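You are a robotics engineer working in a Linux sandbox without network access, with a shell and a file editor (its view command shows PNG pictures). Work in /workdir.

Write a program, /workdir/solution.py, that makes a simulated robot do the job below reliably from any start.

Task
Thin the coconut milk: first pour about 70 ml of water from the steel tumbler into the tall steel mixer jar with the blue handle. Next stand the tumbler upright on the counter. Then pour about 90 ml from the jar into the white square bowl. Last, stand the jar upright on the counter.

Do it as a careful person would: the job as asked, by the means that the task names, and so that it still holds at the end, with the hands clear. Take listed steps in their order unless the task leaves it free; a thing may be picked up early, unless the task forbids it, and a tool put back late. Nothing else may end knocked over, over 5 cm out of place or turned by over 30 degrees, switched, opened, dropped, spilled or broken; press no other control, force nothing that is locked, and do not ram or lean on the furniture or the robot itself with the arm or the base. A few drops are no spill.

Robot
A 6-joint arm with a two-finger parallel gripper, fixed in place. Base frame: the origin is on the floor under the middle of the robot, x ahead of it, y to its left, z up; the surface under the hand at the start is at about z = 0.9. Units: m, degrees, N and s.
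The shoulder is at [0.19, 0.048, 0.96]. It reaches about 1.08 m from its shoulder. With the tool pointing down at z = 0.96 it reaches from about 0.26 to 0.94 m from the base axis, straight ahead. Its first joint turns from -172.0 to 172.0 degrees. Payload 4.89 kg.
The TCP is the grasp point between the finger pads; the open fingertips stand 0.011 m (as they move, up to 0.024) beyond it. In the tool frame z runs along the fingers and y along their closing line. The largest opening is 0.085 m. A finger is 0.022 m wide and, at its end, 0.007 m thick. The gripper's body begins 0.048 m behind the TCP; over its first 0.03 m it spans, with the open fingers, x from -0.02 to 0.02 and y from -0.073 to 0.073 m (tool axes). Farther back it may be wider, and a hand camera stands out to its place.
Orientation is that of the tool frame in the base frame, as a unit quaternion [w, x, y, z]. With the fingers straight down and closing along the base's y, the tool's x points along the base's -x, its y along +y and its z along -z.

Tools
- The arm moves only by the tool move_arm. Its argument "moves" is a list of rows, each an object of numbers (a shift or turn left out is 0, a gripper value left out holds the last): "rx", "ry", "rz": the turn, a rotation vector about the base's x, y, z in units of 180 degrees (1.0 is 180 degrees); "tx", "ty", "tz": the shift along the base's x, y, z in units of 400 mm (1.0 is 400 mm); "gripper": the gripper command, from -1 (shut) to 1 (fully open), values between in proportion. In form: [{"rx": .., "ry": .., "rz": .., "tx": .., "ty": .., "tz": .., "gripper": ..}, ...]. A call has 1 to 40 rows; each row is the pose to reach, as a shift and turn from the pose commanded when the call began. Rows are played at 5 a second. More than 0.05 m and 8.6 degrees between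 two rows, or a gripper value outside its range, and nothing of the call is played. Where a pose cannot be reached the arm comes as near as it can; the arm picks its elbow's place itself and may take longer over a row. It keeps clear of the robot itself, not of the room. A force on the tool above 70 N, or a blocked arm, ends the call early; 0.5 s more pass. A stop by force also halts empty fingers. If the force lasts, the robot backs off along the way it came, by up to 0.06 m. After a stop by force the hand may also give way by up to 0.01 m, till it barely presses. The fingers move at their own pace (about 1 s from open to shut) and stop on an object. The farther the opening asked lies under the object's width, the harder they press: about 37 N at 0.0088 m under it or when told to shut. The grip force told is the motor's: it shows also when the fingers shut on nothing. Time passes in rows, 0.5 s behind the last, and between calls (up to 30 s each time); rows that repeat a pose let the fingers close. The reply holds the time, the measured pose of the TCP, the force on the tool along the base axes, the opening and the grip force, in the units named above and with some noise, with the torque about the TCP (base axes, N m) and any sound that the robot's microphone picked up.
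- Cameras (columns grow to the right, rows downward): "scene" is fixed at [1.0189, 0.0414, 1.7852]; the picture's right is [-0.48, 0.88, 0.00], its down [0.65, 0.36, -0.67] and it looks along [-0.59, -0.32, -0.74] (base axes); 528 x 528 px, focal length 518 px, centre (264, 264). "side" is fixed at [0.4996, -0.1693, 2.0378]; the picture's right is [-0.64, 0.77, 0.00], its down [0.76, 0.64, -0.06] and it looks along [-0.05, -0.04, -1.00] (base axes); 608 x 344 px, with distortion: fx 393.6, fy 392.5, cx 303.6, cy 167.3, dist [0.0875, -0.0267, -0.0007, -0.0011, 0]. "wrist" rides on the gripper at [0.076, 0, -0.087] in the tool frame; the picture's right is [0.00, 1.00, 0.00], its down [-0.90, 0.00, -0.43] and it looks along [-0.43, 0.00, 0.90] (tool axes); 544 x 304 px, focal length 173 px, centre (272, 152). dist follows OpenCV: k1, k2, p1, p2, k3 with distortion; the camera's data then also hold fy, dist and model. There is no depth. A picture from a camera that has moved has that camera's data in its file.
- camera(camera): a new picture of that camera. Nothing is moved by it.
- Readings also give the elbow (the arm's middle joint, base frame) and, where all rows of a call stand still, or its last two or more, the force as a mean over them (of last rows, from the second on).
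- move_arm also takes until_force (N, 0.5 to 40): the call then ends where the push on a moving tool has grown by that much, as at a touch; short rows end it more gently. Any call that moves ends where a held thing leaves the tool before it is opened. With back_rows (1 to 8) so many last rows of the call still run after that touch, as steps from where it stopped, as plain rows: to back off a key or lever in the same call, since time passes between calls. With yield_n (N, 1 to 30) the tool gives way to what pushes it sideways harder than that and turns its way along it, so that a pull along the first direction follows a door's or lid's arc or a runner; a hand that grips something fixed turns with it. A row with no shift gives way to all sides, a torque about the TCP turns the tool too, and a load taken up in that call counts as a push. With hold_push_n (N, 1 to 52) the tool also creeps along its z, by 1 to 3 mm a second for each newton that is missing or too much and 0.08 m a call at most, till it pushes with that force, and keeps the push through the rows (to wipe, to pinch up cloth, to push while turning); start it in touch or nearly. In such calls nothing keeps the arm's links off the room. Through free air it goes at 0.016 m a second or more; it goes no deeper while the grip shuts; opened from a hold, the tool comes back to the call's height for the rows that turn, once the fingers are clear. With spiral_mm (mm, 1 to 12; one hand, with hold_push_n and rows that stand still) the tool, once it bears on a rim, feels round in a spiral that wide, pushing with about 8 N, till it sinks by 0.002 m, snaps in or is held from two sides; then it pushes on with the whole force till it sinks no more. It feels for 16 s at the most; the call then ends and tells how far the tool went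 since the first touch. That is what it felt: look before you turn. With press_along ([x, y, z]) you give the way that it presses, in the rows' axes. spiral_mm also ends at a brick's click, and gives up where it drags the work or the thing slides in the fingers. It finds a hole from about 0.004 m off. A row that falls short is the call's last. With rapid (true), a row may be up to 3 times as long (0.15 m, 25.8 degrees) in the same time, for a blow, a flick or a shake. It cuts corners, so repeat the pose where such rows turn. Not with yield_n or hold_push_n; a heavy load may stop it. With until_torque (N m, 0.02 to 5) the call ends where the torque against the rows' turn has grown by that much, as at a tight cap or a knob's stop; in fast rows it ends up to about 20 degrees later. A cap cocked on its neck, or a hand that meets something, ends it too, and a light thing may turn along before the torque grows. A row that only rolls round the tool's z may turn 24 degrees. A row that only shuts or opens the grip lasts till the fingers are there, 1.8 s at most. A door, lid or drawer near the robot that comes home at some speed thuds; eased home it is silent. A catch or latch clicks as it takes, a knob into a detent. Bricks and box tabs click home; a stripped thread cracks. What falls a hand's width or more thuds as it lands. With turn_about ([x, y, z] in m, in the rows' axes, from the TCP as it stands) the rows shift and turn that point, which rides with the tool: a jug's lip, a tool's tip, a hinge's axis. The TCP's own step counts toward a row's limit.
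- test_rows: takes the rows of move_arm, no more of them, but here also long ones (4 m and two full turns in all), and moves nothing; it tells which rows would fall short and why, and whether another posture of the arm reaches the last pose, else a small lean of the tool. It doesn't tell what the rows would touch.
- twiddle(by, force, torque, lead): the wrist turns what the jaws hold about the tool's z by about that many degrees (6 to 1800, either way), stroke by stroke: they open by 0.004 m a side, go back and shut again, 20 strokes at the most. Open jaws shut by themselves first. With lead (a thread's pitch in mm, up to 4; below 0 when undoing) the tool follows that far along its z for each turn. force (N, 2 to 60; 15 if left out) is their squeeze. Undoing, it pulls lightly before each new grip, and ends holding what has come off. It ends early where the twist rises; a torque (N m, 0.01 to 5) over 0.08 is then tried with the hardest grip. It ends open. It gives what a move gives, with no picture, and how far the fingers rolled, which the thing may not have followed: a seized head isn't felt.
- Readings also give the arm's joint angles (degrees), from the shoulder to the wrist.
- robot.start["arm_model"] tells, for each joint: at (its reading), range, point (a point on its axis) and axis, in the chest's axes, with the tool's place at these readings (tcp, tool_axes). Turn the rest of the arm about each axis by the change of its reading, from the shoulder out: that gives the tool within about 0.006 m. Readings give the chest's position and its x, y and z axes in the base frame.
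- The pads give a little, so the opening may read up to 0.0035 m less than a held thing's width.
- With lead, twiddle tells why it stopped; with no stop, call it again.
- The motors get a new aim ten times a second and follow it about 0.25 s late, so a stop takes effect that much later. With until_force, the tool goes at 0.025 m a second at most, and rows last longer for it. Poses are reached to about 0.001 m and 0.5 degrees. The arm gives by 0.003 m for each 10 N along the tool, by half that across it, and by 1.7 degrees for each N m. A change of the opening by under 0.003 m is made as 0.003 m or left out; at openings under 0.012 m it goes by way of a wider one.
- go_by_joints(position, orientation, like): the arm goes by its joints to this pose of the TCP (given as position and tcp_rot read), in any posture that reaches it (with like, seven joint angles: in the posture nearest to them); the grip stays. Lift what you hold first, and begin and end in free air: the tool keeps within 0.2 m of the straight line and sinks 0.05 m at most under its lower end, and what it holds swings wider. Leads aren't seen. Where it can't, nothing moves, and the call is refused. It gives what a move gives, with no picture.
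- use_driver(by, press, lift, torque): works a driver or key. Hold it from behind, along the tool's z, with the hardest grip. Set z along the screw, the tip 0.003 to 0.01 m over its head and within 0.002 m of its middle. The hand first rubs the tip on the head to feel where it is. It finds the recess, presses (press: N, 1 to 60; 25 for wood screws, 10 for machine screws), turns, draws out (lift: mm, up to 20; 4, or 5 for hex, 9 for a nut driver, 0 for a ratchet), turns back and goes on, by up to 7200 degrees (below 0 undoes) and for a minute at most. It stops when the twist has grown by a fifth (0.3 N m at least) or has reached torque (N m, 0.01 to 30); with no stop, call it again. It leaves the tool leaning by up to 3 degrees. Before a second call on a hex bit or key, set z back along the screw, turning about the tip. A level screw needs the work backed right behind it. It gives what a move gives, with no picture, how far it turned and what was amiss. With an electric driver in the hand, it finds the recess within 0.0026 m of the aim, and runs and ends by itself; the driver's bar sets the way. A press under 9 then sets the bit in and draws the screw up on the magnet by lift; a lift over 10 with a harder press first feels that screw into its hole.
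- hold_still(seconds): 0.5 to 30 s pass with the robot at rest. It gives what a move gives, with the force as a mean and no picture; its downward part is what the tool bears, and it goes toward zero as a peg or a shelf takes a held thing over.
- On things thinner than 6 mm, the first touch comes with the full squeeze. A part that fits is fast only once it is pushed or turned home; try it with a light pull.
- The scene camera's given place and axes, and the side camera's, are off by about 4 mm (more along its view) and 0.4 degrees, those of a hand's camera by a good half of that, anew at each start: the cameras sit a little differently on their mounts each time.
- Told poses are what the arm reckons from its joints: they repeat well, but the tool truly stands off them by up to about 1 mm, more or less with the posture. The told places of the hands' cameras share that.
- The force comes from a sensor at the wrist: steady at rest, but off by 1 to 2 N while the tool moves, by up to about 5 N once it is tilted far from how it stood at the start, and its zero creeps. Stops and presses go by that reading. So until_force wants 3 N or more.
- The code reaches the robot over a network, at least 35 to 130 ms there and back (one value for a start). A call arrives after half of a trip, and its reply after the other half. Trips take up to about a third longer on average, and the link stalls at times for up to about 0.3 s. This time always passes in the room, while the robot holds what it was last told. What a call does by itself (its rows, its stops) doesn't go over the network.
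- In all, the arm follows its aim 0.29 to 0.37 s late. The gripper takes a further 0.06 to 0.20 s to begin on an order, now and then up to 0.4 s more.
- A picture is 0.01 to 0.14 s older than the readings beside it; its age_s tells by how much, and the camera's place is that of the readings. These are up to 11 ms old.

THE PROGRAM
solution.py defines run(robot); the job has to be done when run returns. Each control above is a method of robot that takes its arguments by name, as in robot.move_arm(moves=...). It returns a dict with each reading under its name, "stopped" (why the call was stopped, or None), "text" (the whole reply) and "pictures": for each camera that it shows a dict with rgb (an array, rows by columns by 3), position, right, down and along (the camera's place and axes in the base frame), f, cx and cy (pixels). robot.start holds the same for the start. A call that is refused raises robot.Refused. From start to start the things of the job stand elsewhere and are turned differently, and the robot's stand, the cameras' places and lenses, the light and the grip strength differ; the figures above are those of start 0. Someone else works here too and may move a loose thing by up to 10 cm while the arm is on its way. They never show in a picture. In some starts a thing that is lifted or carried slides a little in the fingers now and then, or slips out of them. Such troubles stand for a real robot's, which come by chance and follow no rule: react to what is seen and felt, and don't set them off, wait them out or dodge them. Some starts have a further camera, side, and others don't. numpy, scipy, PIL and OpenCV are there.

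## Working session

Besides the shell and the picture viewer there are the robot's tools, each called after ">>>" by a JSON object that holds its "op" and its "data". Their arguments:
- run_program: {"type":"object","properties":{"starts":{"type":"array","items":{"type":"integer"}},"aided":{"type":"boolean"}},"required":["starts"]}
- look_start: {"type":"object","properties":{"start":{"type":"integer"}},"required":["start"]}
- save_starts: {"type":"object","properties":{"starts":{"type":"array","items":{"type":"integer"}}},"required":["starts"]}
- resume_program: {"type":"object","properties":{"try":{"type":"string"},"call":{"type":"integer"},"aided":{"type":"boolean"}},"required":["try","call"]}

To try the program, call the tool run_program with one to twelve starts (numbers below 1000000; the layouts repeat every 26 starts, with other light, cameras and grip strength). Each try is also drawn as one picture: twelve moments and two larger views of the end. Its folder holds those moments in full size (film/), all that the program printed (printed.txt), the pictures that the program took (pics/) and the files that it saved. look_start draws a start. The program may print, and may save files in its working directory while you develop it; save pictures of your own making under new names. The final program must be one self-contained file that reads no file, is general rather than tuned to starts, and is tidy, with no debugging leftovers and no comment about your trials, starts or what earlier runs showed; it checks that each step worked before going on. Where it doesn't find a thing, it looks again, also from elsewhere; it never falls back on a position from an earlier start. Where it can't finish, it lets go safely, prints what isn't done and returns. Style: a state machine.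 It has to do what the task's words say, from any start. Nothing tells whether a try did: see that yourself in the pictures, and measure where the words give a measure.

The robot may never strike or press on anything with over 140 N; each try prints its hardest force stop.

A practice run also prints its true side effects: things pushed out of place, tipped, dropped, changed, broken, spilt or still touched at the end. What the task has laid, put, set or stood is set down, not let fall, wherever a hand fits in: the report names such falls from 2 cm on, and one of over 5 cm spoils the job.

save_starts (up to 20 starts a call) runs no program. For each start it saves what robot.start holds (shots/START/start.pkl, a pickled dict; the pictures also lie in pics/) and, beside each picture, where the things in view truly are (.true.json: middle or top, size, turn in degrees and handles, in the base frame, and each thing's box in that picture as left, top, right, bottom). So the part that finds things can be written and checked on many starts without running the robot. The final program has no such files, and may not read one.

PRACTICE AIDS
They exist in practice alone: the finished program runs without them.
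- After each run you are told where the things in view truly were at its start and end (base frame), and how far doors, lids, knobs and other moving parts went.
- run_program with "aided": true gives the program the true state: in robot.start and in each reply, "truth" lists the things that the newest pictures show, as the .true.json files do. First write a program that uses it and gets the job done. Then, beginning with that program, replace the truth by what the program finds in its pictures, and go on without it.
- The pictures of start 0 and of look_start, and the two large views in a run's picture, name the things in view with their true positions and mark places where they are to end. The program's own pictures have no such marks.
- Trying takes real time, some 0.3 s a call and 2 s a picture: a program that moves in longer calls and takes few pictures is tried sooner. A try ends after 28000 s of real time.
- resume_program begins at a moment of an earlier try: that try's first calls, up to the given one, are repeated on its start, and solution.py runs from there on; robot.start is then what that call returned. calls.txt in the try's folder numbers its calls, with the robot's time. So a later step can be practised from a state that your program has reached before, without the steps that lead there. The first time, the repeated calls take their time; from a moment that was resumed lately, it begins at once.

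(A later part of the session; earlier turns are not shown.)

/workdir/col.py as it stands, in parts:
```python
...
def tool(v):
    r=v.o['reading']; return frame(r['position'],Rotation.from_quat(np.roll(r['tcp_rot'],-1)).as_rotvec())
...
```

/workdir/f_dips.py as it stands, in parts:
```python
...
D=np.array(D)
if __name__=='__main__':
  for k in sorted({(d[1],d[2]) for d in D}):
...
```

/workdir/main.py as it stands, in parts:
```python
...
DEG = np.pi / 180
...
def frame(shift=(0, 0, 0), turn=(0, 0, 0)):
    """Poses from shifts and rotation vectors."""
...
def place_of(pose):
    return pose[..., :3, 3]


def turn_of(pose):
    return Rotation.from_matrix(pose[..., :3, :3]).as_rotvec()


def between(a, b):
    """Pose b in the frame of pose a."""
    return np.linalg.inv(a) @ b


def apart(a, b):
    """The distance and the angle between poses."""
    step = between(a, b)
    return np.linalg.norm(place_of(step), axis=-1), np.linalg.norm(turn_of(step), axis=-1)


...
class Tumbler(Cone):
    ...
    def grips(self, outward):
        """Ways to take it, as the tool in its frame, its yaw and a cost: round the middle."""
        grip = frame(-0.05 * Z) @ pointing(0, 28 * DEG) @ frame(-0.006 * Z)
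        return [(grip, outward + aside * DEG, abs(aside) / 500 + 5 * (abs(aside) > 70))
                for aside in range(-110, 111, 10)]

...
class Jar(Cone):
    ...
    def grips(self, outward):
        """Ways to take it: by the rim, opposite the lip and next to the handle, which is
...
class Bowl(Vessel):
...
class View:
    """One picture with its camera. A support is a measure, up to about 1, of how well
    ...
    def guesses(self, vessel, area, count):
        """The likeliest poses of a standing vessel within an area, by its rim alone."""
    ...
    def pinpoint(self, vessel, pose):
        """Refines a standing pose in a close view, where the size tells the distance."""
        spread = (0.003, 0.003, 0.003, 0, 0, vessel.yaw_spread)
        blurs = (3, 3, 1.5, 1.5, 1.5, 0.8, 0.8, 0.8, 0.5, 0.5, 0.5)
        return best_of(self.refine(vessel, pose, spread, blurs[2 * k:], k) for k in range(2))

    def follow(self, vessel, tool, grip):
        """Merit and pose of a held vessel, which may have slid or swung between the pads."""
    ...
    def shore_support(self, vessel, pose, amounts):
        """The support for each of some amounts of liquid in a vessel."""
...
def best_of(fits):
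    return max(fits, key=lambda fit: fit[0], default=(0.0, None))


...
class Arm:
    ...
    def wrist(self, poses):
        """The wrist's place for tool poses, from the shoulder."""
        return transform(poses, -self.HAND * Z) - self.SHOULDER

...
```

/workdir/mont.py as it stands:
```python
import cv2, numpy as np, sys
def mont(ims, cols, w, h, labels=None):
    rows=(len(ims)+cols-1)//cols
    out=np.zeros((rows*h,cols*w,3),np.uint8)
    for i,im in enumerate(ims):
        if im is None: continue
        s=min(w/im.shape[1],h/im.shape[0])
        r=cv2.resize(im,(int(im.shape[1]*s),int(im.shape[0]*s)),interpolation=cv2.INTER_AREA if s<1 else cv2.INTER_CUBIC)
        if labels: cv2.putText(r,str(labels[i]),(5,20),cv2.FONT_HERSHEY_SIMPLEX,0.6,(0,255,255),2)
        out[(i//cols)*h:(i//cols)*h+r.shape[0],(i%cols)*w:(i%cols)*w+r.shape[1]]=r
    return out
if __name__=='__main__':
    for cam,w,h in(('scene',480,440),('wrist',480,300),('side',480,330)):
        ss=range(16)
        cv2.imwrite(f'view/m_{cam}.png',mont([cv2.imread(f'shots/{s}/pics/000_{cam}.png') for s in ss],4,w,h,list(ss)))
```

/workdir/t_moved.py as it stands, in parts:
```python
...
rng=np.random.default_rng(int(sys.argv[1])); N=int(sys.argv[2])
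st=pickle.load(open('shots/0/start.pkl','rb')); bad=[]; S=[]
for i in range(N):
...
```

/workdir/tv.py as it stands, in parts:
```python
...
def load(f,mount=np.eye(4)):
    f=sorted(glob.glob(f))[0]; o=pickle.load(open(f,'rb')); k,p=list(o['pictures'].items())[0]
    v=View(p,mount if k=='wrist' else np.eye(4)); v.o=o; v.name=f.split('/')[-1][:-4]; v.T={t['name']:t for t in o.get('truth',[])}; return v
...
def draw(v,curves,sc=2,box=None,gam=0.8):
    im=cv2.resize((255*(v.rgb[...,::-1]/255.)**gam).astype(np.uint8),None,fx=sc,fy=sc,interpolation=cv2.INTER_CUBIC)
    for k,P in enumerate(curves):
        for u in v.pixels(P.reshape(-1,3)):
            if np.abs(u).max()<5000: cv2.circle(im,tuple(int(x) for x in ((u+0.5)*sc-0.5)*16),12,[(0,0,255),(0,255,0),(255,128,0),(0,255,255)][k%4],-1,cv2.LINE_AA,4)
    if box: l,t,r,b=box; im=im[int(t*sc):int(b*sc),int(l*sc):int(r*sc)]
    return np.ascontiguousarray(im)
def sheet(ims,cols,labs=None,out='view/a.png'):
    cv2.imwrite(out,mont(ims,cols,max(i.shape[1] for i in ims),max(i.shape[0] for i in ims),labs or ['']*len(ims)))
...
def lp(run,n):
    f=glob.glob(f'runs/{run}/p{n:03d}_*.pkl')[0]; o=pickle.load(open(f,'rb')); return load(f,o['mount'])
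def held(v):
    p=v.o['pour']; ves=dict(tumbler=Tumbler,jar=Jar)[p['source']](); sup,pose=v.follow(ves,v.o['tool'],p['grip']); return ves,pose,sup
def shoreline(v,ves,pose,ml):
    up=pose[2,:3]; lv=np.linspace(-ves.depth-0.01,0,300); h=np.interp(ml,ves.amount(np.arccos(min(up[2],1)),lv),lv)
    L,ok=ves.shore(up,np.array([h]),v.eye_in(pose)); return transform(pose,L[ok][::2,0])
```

>>> {"op": "run_program", "data": {"starts": [16,17,18,19,20,21,22,23,24,25]}}

```text
start 16: the program ran to its end; ended at 370 s after 155 calls; force stops 0; side effects: none; picture: runs/040_start16/film.png
truly, at the start (base frame, m): steel tumbler middle [0.561, -0.802, 0.953], turned -81.0 degrees; mixer jar middle [0.564, -0.409, 1.008], turned 30.0 degrees; black granite counter top [0.85, -0.35, 0.9], turned -90.0 degrees; square bowl middle [0.791, -0.133, 0.932], turned -79.0 degrees
truly, at the end (base frame, m): steel tumbler middle [0.561, -0.802, 0.953], turned -80.0 degrees; mixer jar middle [0.567, -0.411, 1.008], turned 26.0 degrees; black granite counter top [0.85, -0.35, 0.9], turned -90.0 degrees; square bowl middle [0.791, -0.133, 0.932], turned -79.0 degrees
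truly, parts that move: top right counter unit drawer slides from 0 (shut) to 475 (open) mm: 0 at the start, 0 to 0 on the way, 0 at the end; mixer speed dial turns from 0 (shut) to 105 (open) degrees: -0 at the start, -0 to -0 on the way, -0 at the end; socket switch turns from -8 (shut) to 8 (open) degrees: 8 at the start, 8 to 8 on the way, 8 at the end; second right counter unit drawer slides from 0 (shut) to 475 (open) mm: 0 at the start, 0 to 0 on the way, 0 at the end; top left counter unit drawer slides from 0 (shut) to 475 (open) mm: 0 at the start, 0 to 0 on the way, 0 at the end
Poured about 66 ml from the tumbler into the jar; the tumbler stands upright.
Setback in 'carry': the bowl is not seen where it was.
Poured about 91 ml from the jar into the bowl; the jar stands upright.

start 17: the program ran to its end; ended at 265 s after 112 calls; force stops 0; side effects: none; picture: runs/040_start17/film.png
truly, at the start (base frame, m): steel tumbler middle [0.533, -0.636, 0.953], turned -173.0 degrees; mixer jar middle [0.439, -0.117, 1.008], turned 110.0 degrees; black granite counter top [0.8, -0.3, 0.9], turned -90.0 degrees; square bowl middle [0.741, -0.083, 0.932], turned -79.0 degrees
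truly, at the end (base frame, m): steel tumbler middle [0.533, -0.636, 0.953], turned -167.0 degrees; mixer jar middle [0.438, -0.117, 1.008], turned 115.0 degrees; black granite counter top [0.8, -0.3, 0.9], turned -90.0 degrees; square bowl middle [0.741, -0.083, 0.932], turned -79.0 degrees
truly, parts that move: mixer speed dial turns from 0 (shut) to 105 (open) degrees: -0 at the start, -0 to -0 on the way, -0 at the end; mixer reset button slides from 0 (shut) to 3 (open) mm: -0 at the start, -0 to -0 on the way, -0 at the end; socket switch turns from -8 (shut) to 8 (open) degrees: 8 at the start, 8 to 8 on the way, 8 at the end
Poured about 69 ml from the tumbler into the jar; the tumbler stands upright.
Poured about 89 ml from the jar into the bowl; the jar stands upright.

start 18: the program ran to its end; ended at 266 s after 110 calls; force stops 0; side effects: none; picture: runs/040_start18/film.png
truly, at the start (base frame, m): steel tumbler middle [0.601, -0.665, 0.953], turned -49.0 degrees; mixer jar middle [0.498, -0.212, 1.008], turned 157.0 degrees; black granite counter top [0.9, -0.35, 0.9], turned -90.0 degrees; square bowl middle [0.841, -0.133, 0.932], turned -79.0 degrees
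truly, at the end (base frame, m): steel tumbler middle [0.601, -0.665, 0.953], turned -49.0 degrees; mixer jar middle [0.497, -0.211, 1.008], turned 154.0 degrees; black granite counter top [0.9, -0.35, 0.9], turned -90.0 degrees; square bowl middle [0.841, -0.133, 0.932], turned -79.0 degrees
truly, parts that move: mixer speed dial turns from 0 (shut) to 105 (open) degrees: -0 at the start, -0 to -0 on the way, -0 at the end
Poured about 72 ml from the tumbler into the jar; the tumbler stands upright.
Poured about 104 ml from the jar into the bowl; the jar stands upright.

start 19: the program ran to its end; ended at 257 s after 112 calls; force stops 0; side effects: none; picture: runs/040_start19/film.png
truly, at the start (base frame, m): steel tumbler middle [0.587, -0.701, 0.953], turned 150.0 degrees; mixer jar middle [0.614, -0.346, 1.008], turned 119.0 degrees; black granite counter top [0.9, -0.3, 0.9], turned -90.0 degrees; square bowl middle [0.841, -0.083, 0.932], turned -79.0 degrees
truly, at the end (base frame, m): steel tumbler middle [0.587, -0.701, 0.953], turned 156.0 degrees; mixer jar middle [0.611, -0.349, 1.008], turned 122.0 degrees; black granite counter top [0.9, -0.3, 0.9], turned -90.0 degrees; square bowl middle [0.841, -0.083, 0.932], turned -79.0 degrees
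truly, parts that move: top right counter unit drawer slides from 0 (shut) to 475 (open) mm: 0 at the start, 0 to 0 on the way, 0 at the end; socket switch turns from -8 (shut) to 8 (open) degrees: 8 at the start, 8 to 8 on the way, 8 at the end; second right counter unit drawer slides from 0 (shut) to 475 (open) mm: 0 at the start, 0 to 0 on the way, 0 at the end; mixer speed dial turns from 0 (shut) to 105 (open) degrees: -0 at the start, -0 to -0 on the way, -0 at the end
Poured about 72 ml from the tumbler into the jar; the tumbler stands upright.
Poured about 94 ml from the jar into the bowl; the jar stands upright.

start 20: the program ran to its end; ended at 350 s after 153 calls; force stops 0; side effects: none; picture: runs/040_start20/film.png
truly, at the start (base frame, m): steel tumbler middle [0.514, -0.516, 0.953], turned 119.0 degrees; mixer jar middle [0.451, -0.261, 1.008], turned 116.0 degrees; black granite counter top [0.85, -0.3, 0.9], turned -90.0 degrees; square bowl middle [0.791, -0.083, 0.932], turned -79.0 degrees
truly, at the end (base frame, m): steel tumbler middle [0.513, -0.517, 0.953], turned 108.0 degrees; mixer jar middle [0.45, -0.259, 1.008], turned 116.0 degrees; black granite counter top [0.85, -0.3, 0.9], turned -90.0 degrees; square bowl middle [0.791, -0.083, 0.932], turned -79.0 degrees
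truly, parts that move: mixer speed dial turns from 0 (shut) to 105 (open) degrees: -0 at the start, -0 to -0 on the way, -0 at the end; top right counter unit drawer slides from 0 (shut) to 475 (open) mm: 0 at the start, 0 to 0 on the way, 0 at the end
Poured about 70 ml from the tumbler into the jar; the tumbler stands upright.
Setback in 'aim': the jar has slid in the fingers.
Poured about 85 ml from the jar into the bowl; the jar stands upright.

start 21: the program ran to its end; ended at 350 s after 153 calls; force stops 0; side effects: none; picture: runs/040_start21/film.png
truly, at the start (base frame, m): steel tumbler middle [0.419, -0.724, 0.953], turned -98.0 degrees; mixer jar middle [0.422, -0.405, 1.008], turned -119.0 degrees; black granite counter top [0.8, -0.35, 0.9], turned -90.0 degrees; square bowl middle [0.741, -0.133, 0.932], turned -79.0 degrees
truly, at the end (base frame, m): steel tumbler middle [0.42, -0.724, 0.953], turned -93.0 degrees; mixer jar middle [0.421, -0.404, 1.008], turned -123.0 degrees; black granite counter top [0.8, -0.35, 0.9], turned -90.0 degrees; square bowl middle [0.741, -0.133, 0.932], turned -79.0 degrees
truly, parts that move: mixer reset button slides from 0 (shut) to 3 (open) mm: -0 at the start, -0 to -0 on the way, -0 at the end
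Poured about 66 ml from the tumbler into the jar; the tumbler stands upright.
Poured about 92 ml from the jar into the bowl; the jar stands upright.

start 22: the program ran to its end; ended at 416 s after 184 calls; force stops 0; side effects: none; picture: runs/040_start22/film.png
truly, at the start (base frame, m): steel tumbler middle [0.488, -0.851, 0.953], turned 61.0 degrees; mixer jar middle [0.507, -0.385, 1.008], turned 155.0 degrees; black granite counter top [0.85, -0.4, 0.9], turned -90.0 degrees; square bowl middle [0.791, -0.183, 0.932], turned -79.0 degrees
truly, at the end (base frame, m): steel tumbler middle [0.488, -0.851, 0.953], turned 75.0 degrees; mixer jar middle [0.509, -0.382, 1.008], turned 144.0 degrees; black granite counter top [0.85, -0.4, 0.9], turned -90.0 degrees; square bowl middle [0.791, -0.183, 0.932], turned -79.0 degrees
truly, parts that move: socket switch turns from -8 (shut) to 8 (open) degrees: 8 at the start, 8 to 8 on the way, 8 at the end; top right counter unit drawer slides from 0 (shut) to 475 (open) mm: 0 at the start, 0 to 0 on the way, 0 at the end
Poured about 66 ml from the tumbler into the jar; the tumbler stands upright.
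Setback in 'aim': the jar has slid in the fingers.
Poured about 90 ml from the jar into the bowl; the jar stands upright.

start 23: the program ran to its end; ended at 282 s after 120 calls; force stops 0; side effects: none; picture: runs/040_start23/film.png
truly, at the start (base frame, m): steel tumbler middle [0.405, -0.707, 0.953], turned 63.0 degrees; mixer jar middle [0.54, -0.611, 1.008], turned -89.0 degrees; black granite counter top [0.85, -0.4, 0.9], turned -90.0 degrees; square bowl middle [0.791, -0.183, 0.932], turned -79.0 degrees
truly, at the end (base frame, m): steel tumbler middle [0.405, -0.707, 0.953], turned 63.0 degrees; mixer jar middle [0.54, -0.611, 1.008], turned -91.0 degrees; black granite counter top [0.85, -0.4, 0.9], turned -90.0 degrees; square bowl middle [0.791, -0.183, 0.932], turned -79.0 degrees
truly, parts that move: top right counter unit drawer slides from 0 (shut) to 475 (open) mm: 0 at the start, 0 to 0 on the way, 0 at the end; second right counter unit drawer slides from 0 (shut) to 475 (open) mm: 0 at the start, 0 to 0 on the way, 0 at the end; mixer reset button slides from 0 (shut) to 3 (open) mm: -0 at the start, -0 to -0 on the way, -0 at the end
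Poured about 70 ml from the tumbler into the jar; the tumbler stands upright.
Poured about 92 ml from the jar into the bowl; the jar stands upright.

start 24: the program ran to its end; ended at 271 s after 112 calls; force stops 0; side effects: none; picture: runs/040_start24/film.png
truly, at the start (base frame, m): steel tumbler middle [0.624, -0.786, 0.953], turned 43.0 degrees; mixer jar middle [0.468, -0.272, 1.008], turned 129.0 degrees; black granite counter top [0.85, -0.4, 0.9], turned -90.0 degrees; square bowl middle [0.791, -0.183, 0.932], turned -79.0 degrees
truly, at the end (base frame, m): steel tumbler middle [0.624, -0.786, 0.953], turned 45.0 degrees; mixer jar middle [0.47, -0.272, 1.008], turned 130.0 degrees; black granite counter top [0.85, -0.4, 0.9], turned -90.0 degrees; square bowl middle [0.791, -0.183, 0.932], turned -79.0 degrees
truly, parts that move: mixer speed dial turns from 0 (shut) to 105 (open) degrees: -0 at the start, -0 to -0 on the way, -0 at the end; socket switch turns from -8 (shut) to 8 (open) degrees: 8 at the start, 8 to 8 on the way, 8 at the end
Poured about 68 ml from the tumbler into the jar; the tumbler stands upright.
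Poured about 103 ml from the jar into the bowl; the jar stands upright.

start 25: the program ran to its end; ended at 271 s after 112 calls; force stops 0; side effects: none; picture: runs/040_start25/film.png
truly, at the start (base frame, m): steel tumbler middle [0.65, -0.583, 0.953], turned 9.0 degrees; mixer jar middle [0.511, -0.399, 1.008], turned -14.0 degrees; black granite counter top [0.85, -0.35, 0.9], turned -90.0 degrees; square bowl middle [0.791, -0.133, 0.932], turned -79.0 degrees
truly, at the end (base frame, m): steel tumbler middle [0.65, -0.583, 0.953], turned 0.0 degrees; mixer jar middle [0.51, -0.403, 1.008], turned -19.0 degrees; black granite counter top [0.85, -0.35, 0.9], turned -90.0 degrees; square bowl middle [0.791, -0.133, 0.932], turned -79.0 degrees
truly, parts that move: mixer speed dial turns from 0 (shut) to 105 (open) degrees: -0 at the start, -0 to -0 on the way, -0 at the end; mixer reset button slides from 0 (shut) to 3 (open) mm: -0 at the start, -0 to -0 on the way, -0 at the end; mixer coupler turns from 0 (shut) to 360 (open) degrees: -0 at the start, -0 to -0 on the way, -0 at the end; top left counter unit drawer slides from 0 (shut) to 475 (open) mm: 0 at the start, 0 to 0 on the way, 0 at the end
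Poured about 70 ml from the tumbler into the jar; the tumbler stands upright.
Poured about 87 ml from the jar into the bowl; the jar stands upright.
```

```bash
cd /workdir && sed -n 55,112p runs/040_start18/calls.txt | tr '\n' ';'; ls runs/040_start18/pics | grep png | tr '\n' ' '; cat runs/040_start18/pics/$(ls runs/040_start18/pics | grep json | tail -1)
```

```text
55 127.6 s move_arm;56 127.7 s camera;57 130.2 s move_arm;58 130.3 s camera;59 132.9 s move_arm;60 136.4 s move_arm;61 136.5 s camera;62 146.6 s move_arm;63 146.7 s camera;64 149.5 s camera;65 152.7 s hold_still;66 152.8 s camera;67 155.5 s camera;68 158.2 s camera;69 165.1 s move_arm;70 168.3 s move_arm;71 168.4 s camera;72 172.2 s move_arm;73 175.3 s move_arm;74 175.4 s camera;75 178.9 s move_arm;76 179.1 s camera;77 182.6 s move_arm;78 182.7 s camera;79 186.3 s move_arm;80 188.5 s move_arm;81 191.9 s move_arm;82 195.3 s move_arm;83 197.9 s hold_still;84 198.0 s camera;85 200.4 s camera;86 202.9 s camera;87 208.9 s move_arm;88 212.0 s move_arm;89 212.1 s camera;90 215.7 s move_arm;91 217.9 s move_arm;92 220.0 s move_arm;93 223.4 s move_arm;94 227.0 s move_arm;95 229.6 s hold_still;96 229.7 s camera;97 232.1 s camera;98 234.6 s camera;99 244.7 s move_arm;100 244.8 s camera;101 248.5 s move_arm;102 250.7 s move_arm;103 253.3 s move_arm;104 255.0 s move_arm;105 255.1 s camera;106 256.0 s test_rows;107 259.5 s move_arm;108 259.6 s camera;109 260.4 s test_rows;110 265.8 s move_arm;000_scene.png 000_wrist.png 004_wrist.png 008_wrist.png 015_wrist.png 017_wrist.png 020_wrist.png 024_wrist.png 027_wrist.png 028_scene.png 032_wrist.png 033_wrist.png 034_wrist.png 037_wrist.png 041_wrist.png 043_wrist.png 050_wrist.png 051_wrist.png 053_wrist.png 058_wrist.png 066_wrist.png 069_wrist.png 074_wrist.png 077_wrist.png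 080_wrist.png 083_wrist.png 084_scene.png 086_wrist.png 087_wrist.png 088_wrist.png 093_wrist.png 096_wrist.png 099_wrist.png 101_wrist.png 108_wrist.png 109_wrist.png 111_wrist.png 115_wrist.png 123_wrist.png 124_wrist.png 125_wrist.png 128_wrist.png 133_wrist.png 137_wrist.png {"position": [0.8419, -0.1328, 1.1568], "right": [0.2632, -0.9648, -0.0041], "down": [-0.9372, -0.2567, 0.2363], "along": [-0.2289, -0.0584, -0.9717], "f": 173.3, "cx": 272.0, "cy": 152.0, "age_s": 0.023}
```

View /workdir/runs/040_start18/film.png

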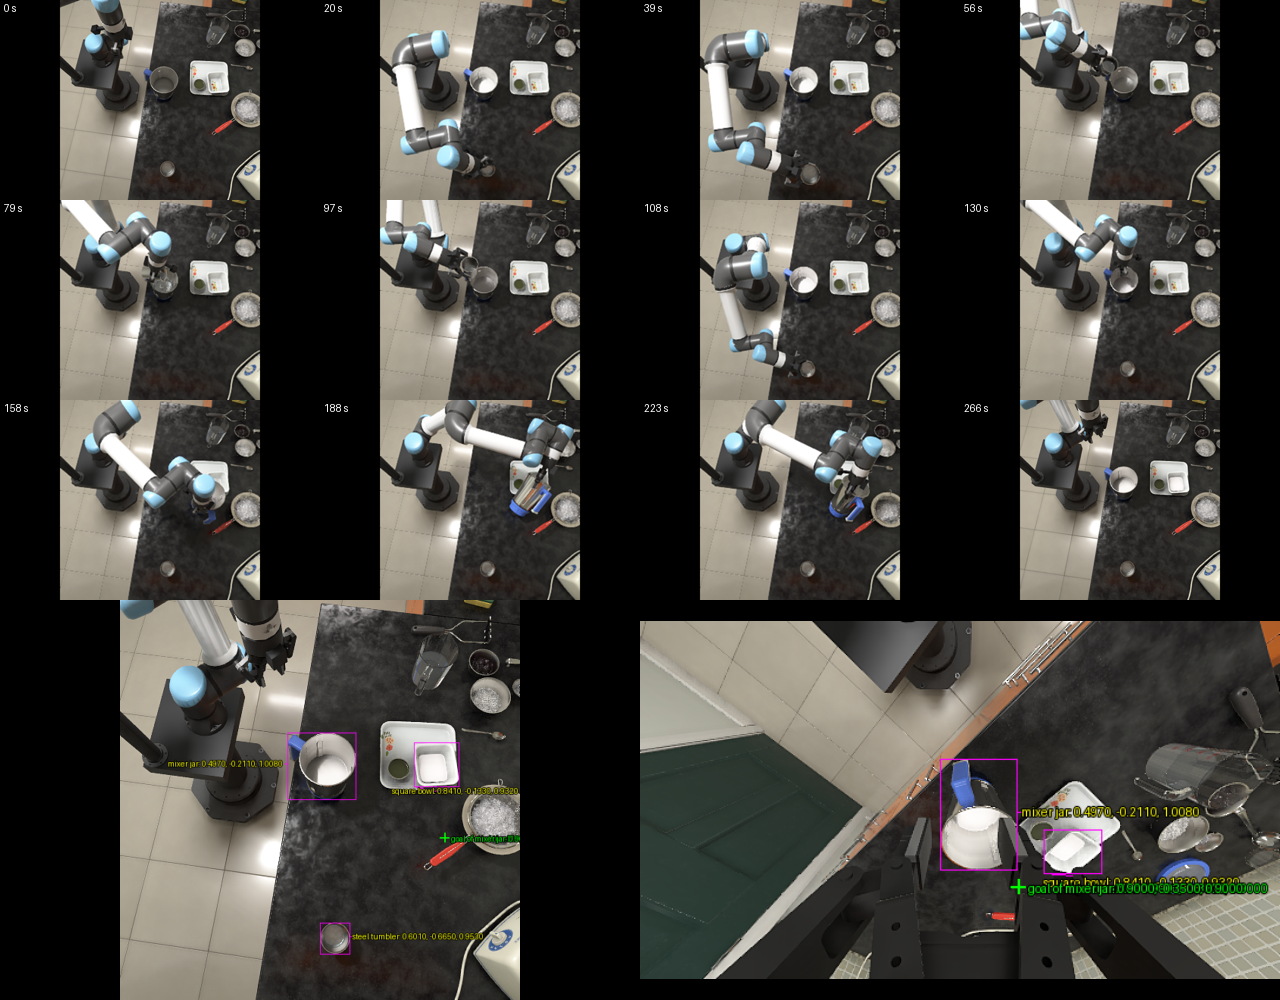

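```bash
cd /workdir && cat > remeasure.py <<'EOF'
"""Re-measures a clean run from its pics/ folder."""
import sys,glob,json,pickle
from PIL import Image
from main import *
np.set_printoptions(precision=2,suppress=True,linewidth=200)
def pic(f):
    d=json.load(open(f[:-4]+'.json')); d['rgb']=np.array(Image.open(f).convert('RGB')); return d
def replay(run,verbose=True):
    fs=sorted(glob.glob(f'runs/{run}/pics/*wrist.png'))
    st=pickle.load(open('shots/0/start.pkl','rb'))
    tool0=frame(st['position'],Rotation.from_quat(np.roll(st['tcp_rot'],-1)).as_rotvec())
    rel=between(View(st['pictures']['wrist']).told,tool0)
    jar=Jar(); jar.pose=np.eye(4); G=[g for g,_,c in jar.grips(0)][8::12]; out=[]
    scenes=sorted(glob.glob(f'runs/{run}/pics/*scene.png'))
    for f in fs:
        if f<scenes[min(2,len(scenes)-1)]: continue
        v=View(pic(f)); tool=v.told@rel
        m,pose=best_of(v.follow(jar,tool,g) for g in G)
        if m<0.3: continue
        g=between(pose,tool); G=[min(G,key=lambda x:apart(x,g)[1])]
        tilt=np.arccos(pose[2,2])/DEG; nom=np.arccos((tool@np.linalg.inv(G[0]))[2,2])/DEG
        am=np.arange(330,560,.5); s=v.shore_support(jar,pose,am)
        out.append((f[-13:-10],m,tilt,nom,am[s.argmax()],s.max()))
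        if verbose: print(run,'%s fit %.2f tilt %.2f nominal %.2f ml %.1f sup %.2f'%out[-1],1e3*place_of(between(G[0],g)),turn_of(between(G[0],g))/DEG,flush=True)
    v=View(pic(fs[-1])); b=Bowl(); b.content=90
    c=place_of(v.pose)[:2]
    sup,pose=best_of(v.pinpoint(b,g) for g in v.guesses(b,(c-0.1,c+0.1),2))
    am=np.arange(0,250,.5); s=v.shore_support(b,pose,am)
    print(run,'BOWL %.1f sup %.2f'%(am[s.argmax()],s.max()),flush=True)
    return v,b,pose,am[s.argmax()]
if __name__=='__main__':
    for r in sys.argv[1:]: replay(r)
EOF
(python3 remeasure.py 040_start18 040_start17 > _m1.txt & python3 remeasure.py 040_start24 040_start19 > _m2.txt; wait); cat _m1.txt _m2.txt
```

```text
040_start18 086 fit 0.34 tilt 0.38 nominal 7.49 ml 510.0 sup 0.58 [-0.18 -2.47 -1.45] [ 0.51 -7.6  -0.6 ]
040_start18 087 fit 0.34 tilt 0.47 nominal 7.49 ml 509.5 sup 0.53 [-0.28 -2.46 -1.16] [ 0.38 -7.47 -0.59]
040_start18 088 fit 0.35 tilt 0.51 nominal 7.49 ml 504.0 sup 0.60 [ 0.05 -2.73 -0.27] [ 0.4  -7.4   0.32]
040_start18 093 fit 0.40 tilt 51.70 nominal 54.09 ml 461.5 sup 0.47 [ 0.92 -2.02 -1.1 ] [ 1.91 -7.79 -0.61]
040_start18 096 fit 0.34 tilt 61.96 nominal 64.07 ml 462.0 sup 0.45 [ 1.04 -2.56 -0.8 ] [ 1.71 -7.38 -0.07]
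040_start18 099 fit 0.31 tilt 63.69 nominal 65.91 ml 448.5 sup 0.70 [ 1.52 -2.29 -1.02] [ 1.85 -7.51 -0.11]
040_start18 101 fit 0.35 tilt 63.26 nominal 65.91 ml 425.5 sup 0.74 [ 1.11 -2.2  -1.31] [ 2.27 -8.1  -0.16]
040_start18 108 fit 0.36 tilt 2.17 nominal 8.41 ml 424.5 sup 0.51 [ 0.85 -2.51 -1.52] [ 0.52 -7.6   0.3 ]
040_start18 109 fit 0.36 tilt 2.28 nominal 8.41 ml 424.0 sup 0.48 [ 0.82 -2.44 -1.32] [ 0.43 -7.53  0.31]
040_start18 111 fit 0.36 tilt 2.18 nominal 8.42 ml 424.0 sup 0.52 [ 0.84 -2.49 -1.5 ] [ 0.51 -7.63  0.3 ]
040_start18 115 fit 0.40 tilt 54.46 nominal 56.96 ml 397.0 sup 0.50 [ 0.71 -1.7  -1.09] [ 1.98 -8.37 -0.17]
040_start18 123 fit 0.34 tilt 1.67 nominal 8.61 ml 406.0 sup 0.51 [ 0.36 -2.17 -2.3 ] [ 0.67 -7.79 -0.61]
040_start18 124 fit 0.35 tilt 1.71 nominal 8.61 ml 406.5 sup 0.55 [ 0.06 -2.29 -2.18] [ 0.63 -7.8  -0.61]
040_start18 125 fit 0.35 tilt 1.66 nominal 8.61 ml 407.0 sup 0.54 [ 0.08 -2.26 -2.24] [ 0.67 -7.82 -0.62]
040_start18 128 fit 0.37 tilt 0.13 nominal 8.17 ml 405.5 sup 0.60 [-0.41 -3.73 -2.71] [ 0.95 -8.2  -0.08]
040_start18 BOWL 108.5 sup 0.65
040_start17 088 fit 0.40 tilt 0.16 nominal 1.55 ml 515.5 sup 0.53 [-6.66  0.66  0.17] [-1.29  0.58  0.05]
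040_start17 089 fit 0.40 tilt 0.20 nominal 1.55 ml 515.5 sup 0.53 [-6.66  0.63  0.07] [-1.28  0.55  0.04]
040_start17 090 fit 0.40 tilt 0.17 nominal 1.55 ml 516.5 sup 0.54 [-6.65  0.69  0.19] [-1.31  0.56  0.04]
040_start17 095 fit 0.49 tilt 51.54 nominal 51.89 ml 474.0 sup 0.71 [-7.13  1.15  0.47] [ 0.39  2.63 -0.09]
040_start17 098 fit 0.46 tilt 60.80 nominal 61.22 ml 474.5 sup 0.67 [-6.71  1.1   0.49] [0.37 2.76 0.22]
040_start17 101 fit 0.46 tilt 62.33 nominal 62.67 ml 472.0 sup 0.69 [-7.01  0.99  0.63] [ 0.3   2.97 -0.07]
040_start17 103 fit 0.44 tilt 62.85 nominal 63.31 ml 449.5 sup 0.66 [-6.69  1.1   0.45] [0.41 2.77 0.22]
040_start17 112 fit 0.31 tilt 2.02 nominal 2.37 ml 358.5 sup 0.34 [-7.4  -3.32 -6.93] [ 2.02  3.82 -0.19]
040_start17 117 fit 0.54 tilt 54.05 nominal 54.49 ml 426.5 sup 0.72 [-7.28  1.22  0.46] [ 0.37  3.31 -0.04]
040_start17 125 fit 0.35 tilt 0.98 nominal 3.31 ml 426.0 sup 0.56 [-7.34  1.06  0.8 ] [-0.19  3.46 -0.05]
040_start17 126 fit 0.34 tilt 0.95 nominal 3.31 ml 426.5 sup 0.55 [-7.34  1.07  0.76] [-0.17  3.43 -0.05]
040_start17 128 fit 0.34 tilt 0.91 nominal 3.31 ml 423.0 sup 0.57 [-6.44  0.88  0.05] [0.06 3.8  0.3 ]
040_start17 130 fit 0.45 tilt 0.44 nominal 4.02 ml 436.5 sup 0.59 [-7.13  1.27  0.42] [-0.22  3.61 -0.17]
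040_start17 BOWL 86.5 sup 1.01
040_start24 087 fit 0.48 tilt 0.20 nominal 1.65 ml 508.0 sup 0.64 [ 3.25  0.14 -1.72] [-1.64  0.13 -0.73]
040_start24 088 fit 0.48 tilt 0.48 nominal 1.65 ml 517.5 sup 0.64 [ 3.49  0.07 -2.72] [-1.59 -0.13 -0.75]
040_start24 089 fit 0.46 tilt 0.45 nominal 1.65 ml 508.5 sup 0.65 [ 4.25  0.27 -2.11] [-1.46 -0.15 -0.01]
040_start24 094 fit 0.61 tilt 51.19 nominal 51.75 ml 432.5 sup 0.52 [ 4.13  0.93 -2.32] [ 0.56 -0.6   0.28]
040_start24 097 fit 0.56 tilt 61.50 nominal 62.12 ml 478.5 sup 0.74 [ 3.79  0.77 -2.46] [ 0.61 -0.5  -0.04]
040_start24 100 fit 0.55 tilt 62.87 nominal 63.54 ml 465.0 sup 0.64 [ 3.82  0.83 -2.53] [ 0.67 -0.54 -0.04]
040_start24 102 fit 0.54 tilt 63.25 nominal 63.94 ml 438.5 sup 0.72 [ 3.9   0.9  -2.45] [ 0.69 -0.59 -0.05]
040_start24 109 fit 0.47 tilt 2.50 nominal 1.20 ml 439.0 sup 0.61 [ 3.17  0.22 -2.27] [-1.05 -1.95 -0.15]
040_start24 110 fit 0.48 tilt 2.46 nominal 1.20 ml 437.5 sup 0.61 [ 3.19  0.24 -2.26] [-1.04 -1.89 -0.15]
040_start24 111 fit 0.50 tilt 2.47 nominal 1.20 ml 438.5 sup 0.60 [ 3.21  0.25 -2.25] [-1.04 -1.91 -0.15]
040_start24 115 fit 0.59 tilt 53.68 nominal 54.34 ml 414.0 sup 0.60 [ 4.34  0.9  -2.92] [ 0.64 -2.35 -0.18]
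040_start24 124 fit 0.47 tilt 2.19 nominal 2.69 ml 401.5 sup 0.44 [ 3.31 -1.6  -5.62] [-0.47 -3.72  0.04]
040_start24 125 fit 0.45 tilt 2.70 nominal 2.69 ml 415.5 sup 0.58 [ 2.5   0.23 -2.57] [-1.29 -3.28 -0.26]
040_start24 126 fit 0.45 tilt 2.23 nominal 2.69 ml 407.0 sup 0.46 [ 3.19 -1.62 -5.21] [-0.65 -3.54  0.06]
040_start24 129 fit 0.50 tilt 0.85 nominal 3.58 ml 409.5 sup 0.65 [ 3.18 -0.25 -3.14] [-1.37 -3.05  0.12]
040_start24 BOWL 99.0 sup 0.68
040_start19 088 fit 0.45 tilt 0.48 nominal 3.84 ml 519.0 sup 0.66 [-8.28  1.99 -2.72] [-2.91 -2.56 -0.34]
040_start19 089 fit 0.44 tilt 0.62 nominal 3.84 ml 518.5 sup 0.65 [-8.3   1.97 -2.53] [-2.99 -2.44 -0.32]
040_start19 090 fit 0.45 tilt 0.57 nominal 3.84 ml 519.0 sup 0.66 [-8.3   2.01 -2.57] [-2.98 -2.51 -0.33]
040_start19 095 fit 0.56 tilt 49.97 nominal 50.45 ml 467.5 sup 0.65 [-6.36  2.19 -3.5 ] [0.53 1.1  0.09]
040_start19 098 fit 0.56 tilt 60.62 nominal 61.41 ml 484.0 sup 0.69 [-6.3   2.29 -3.7 ] [0.79 0.98 0.08]
040_start19 101 fit 0.55 tilt 62.88 nominal 63.41 ml 478.5 sup 0.62 [-6.6   2.17 -3.4 ] [ 0.53  1.33 -0.19]
040_start19 103 fit 0.56 tilt 62.92 nominal 63.80 ml 450.5 sup 0.64 [-6.32  2.16 -3.87] [0.88 0.95 0.07]
040_start19 110 fit 0.43 tilt 2.27 nominal 1.47 ml 444.5 sup 0.66 [-7.1   2.17 -3.4 ] [-0.03  3.41  0.27]
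040_start19 111 fit 0.43 tilt 2.33 nominal 1.47 ml 445.5 sup 0.68 [-7.09  2.18 -3.33] [-0.05  3.47  0.27]
040_start19 112 fit 0.43 tilt 2.24 nominal 1.47 ml 446.5 sup 0.66 [-7.06  2.29 -3.28] [-0.06  3.38  0.27]
040_start19 116 fit 0.57 tilt 54.44 nominal 54.98 ml 417.5 sup 0.72 [-7.45  2.25 -3.59] [ 0.48  3.71 -0.01]
040_start19 125 fit 0.45 tilt 3.03 nominal 4.02 ml 419.0 sup 0.73 [-6.71  2.23 -3.85] [0.25 3.87 0.31]
040_start19 126 fit 0.45 tilt 3.04 nominal 4.02 ml 422.5 sup 0.66 [-7.05  2.35 -3.42] [0.12 3.54 0.28]
040_start19 127 fit 0.43 tilt 3.16 nominal 4.02 ml 419.5 sup 0.71 [-6.71  2.21 -3.73] [0.18 4.02 0.31]
040_start19 130 fit 0.51 tilt 8.16 nominal 4.70 ml 419.5 sup 0.71 [-7.74  2.09 -3.76] [ 0.16  3.65 -0.02]
040_start19 BOWL 94.5 sup 0.86
```

```bash
cd /workdir && cat > _a.py <<'EOF'
from tv import *
ims=[];labs=[]
for run,ns in (('039_start145',(31,32,34,38)),('039_start118',None)):
    if ns is None:
        fs=[f for f in sorted(glob.glob(f'runs/{run}/p*_[at]i[mp]_wrist.pkl')) if pickle.load(open(f,'rb'))['pour']['source']=='jar']
        ns=[int(f.split('/')[-1][1:4]) for f in fs][:2]
    for n in ns:
        v=lp(run,n); ves,pose,sup=held(v)
        am=np.arange(330,560,.5); s=v.shore_support(ves,pose,am); ml=am[s.argmax()]
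        ims.append(draw(v,[shoreline(v,ves,pose,ml)[::3]],sc=3,box=(130,40,410,260),gam=1.5)); labs.append(f'{run} {v.name} {ml}')
sheet(ims,2,labs)
EOF
python3 _a.py
```

```text
(no output)
```

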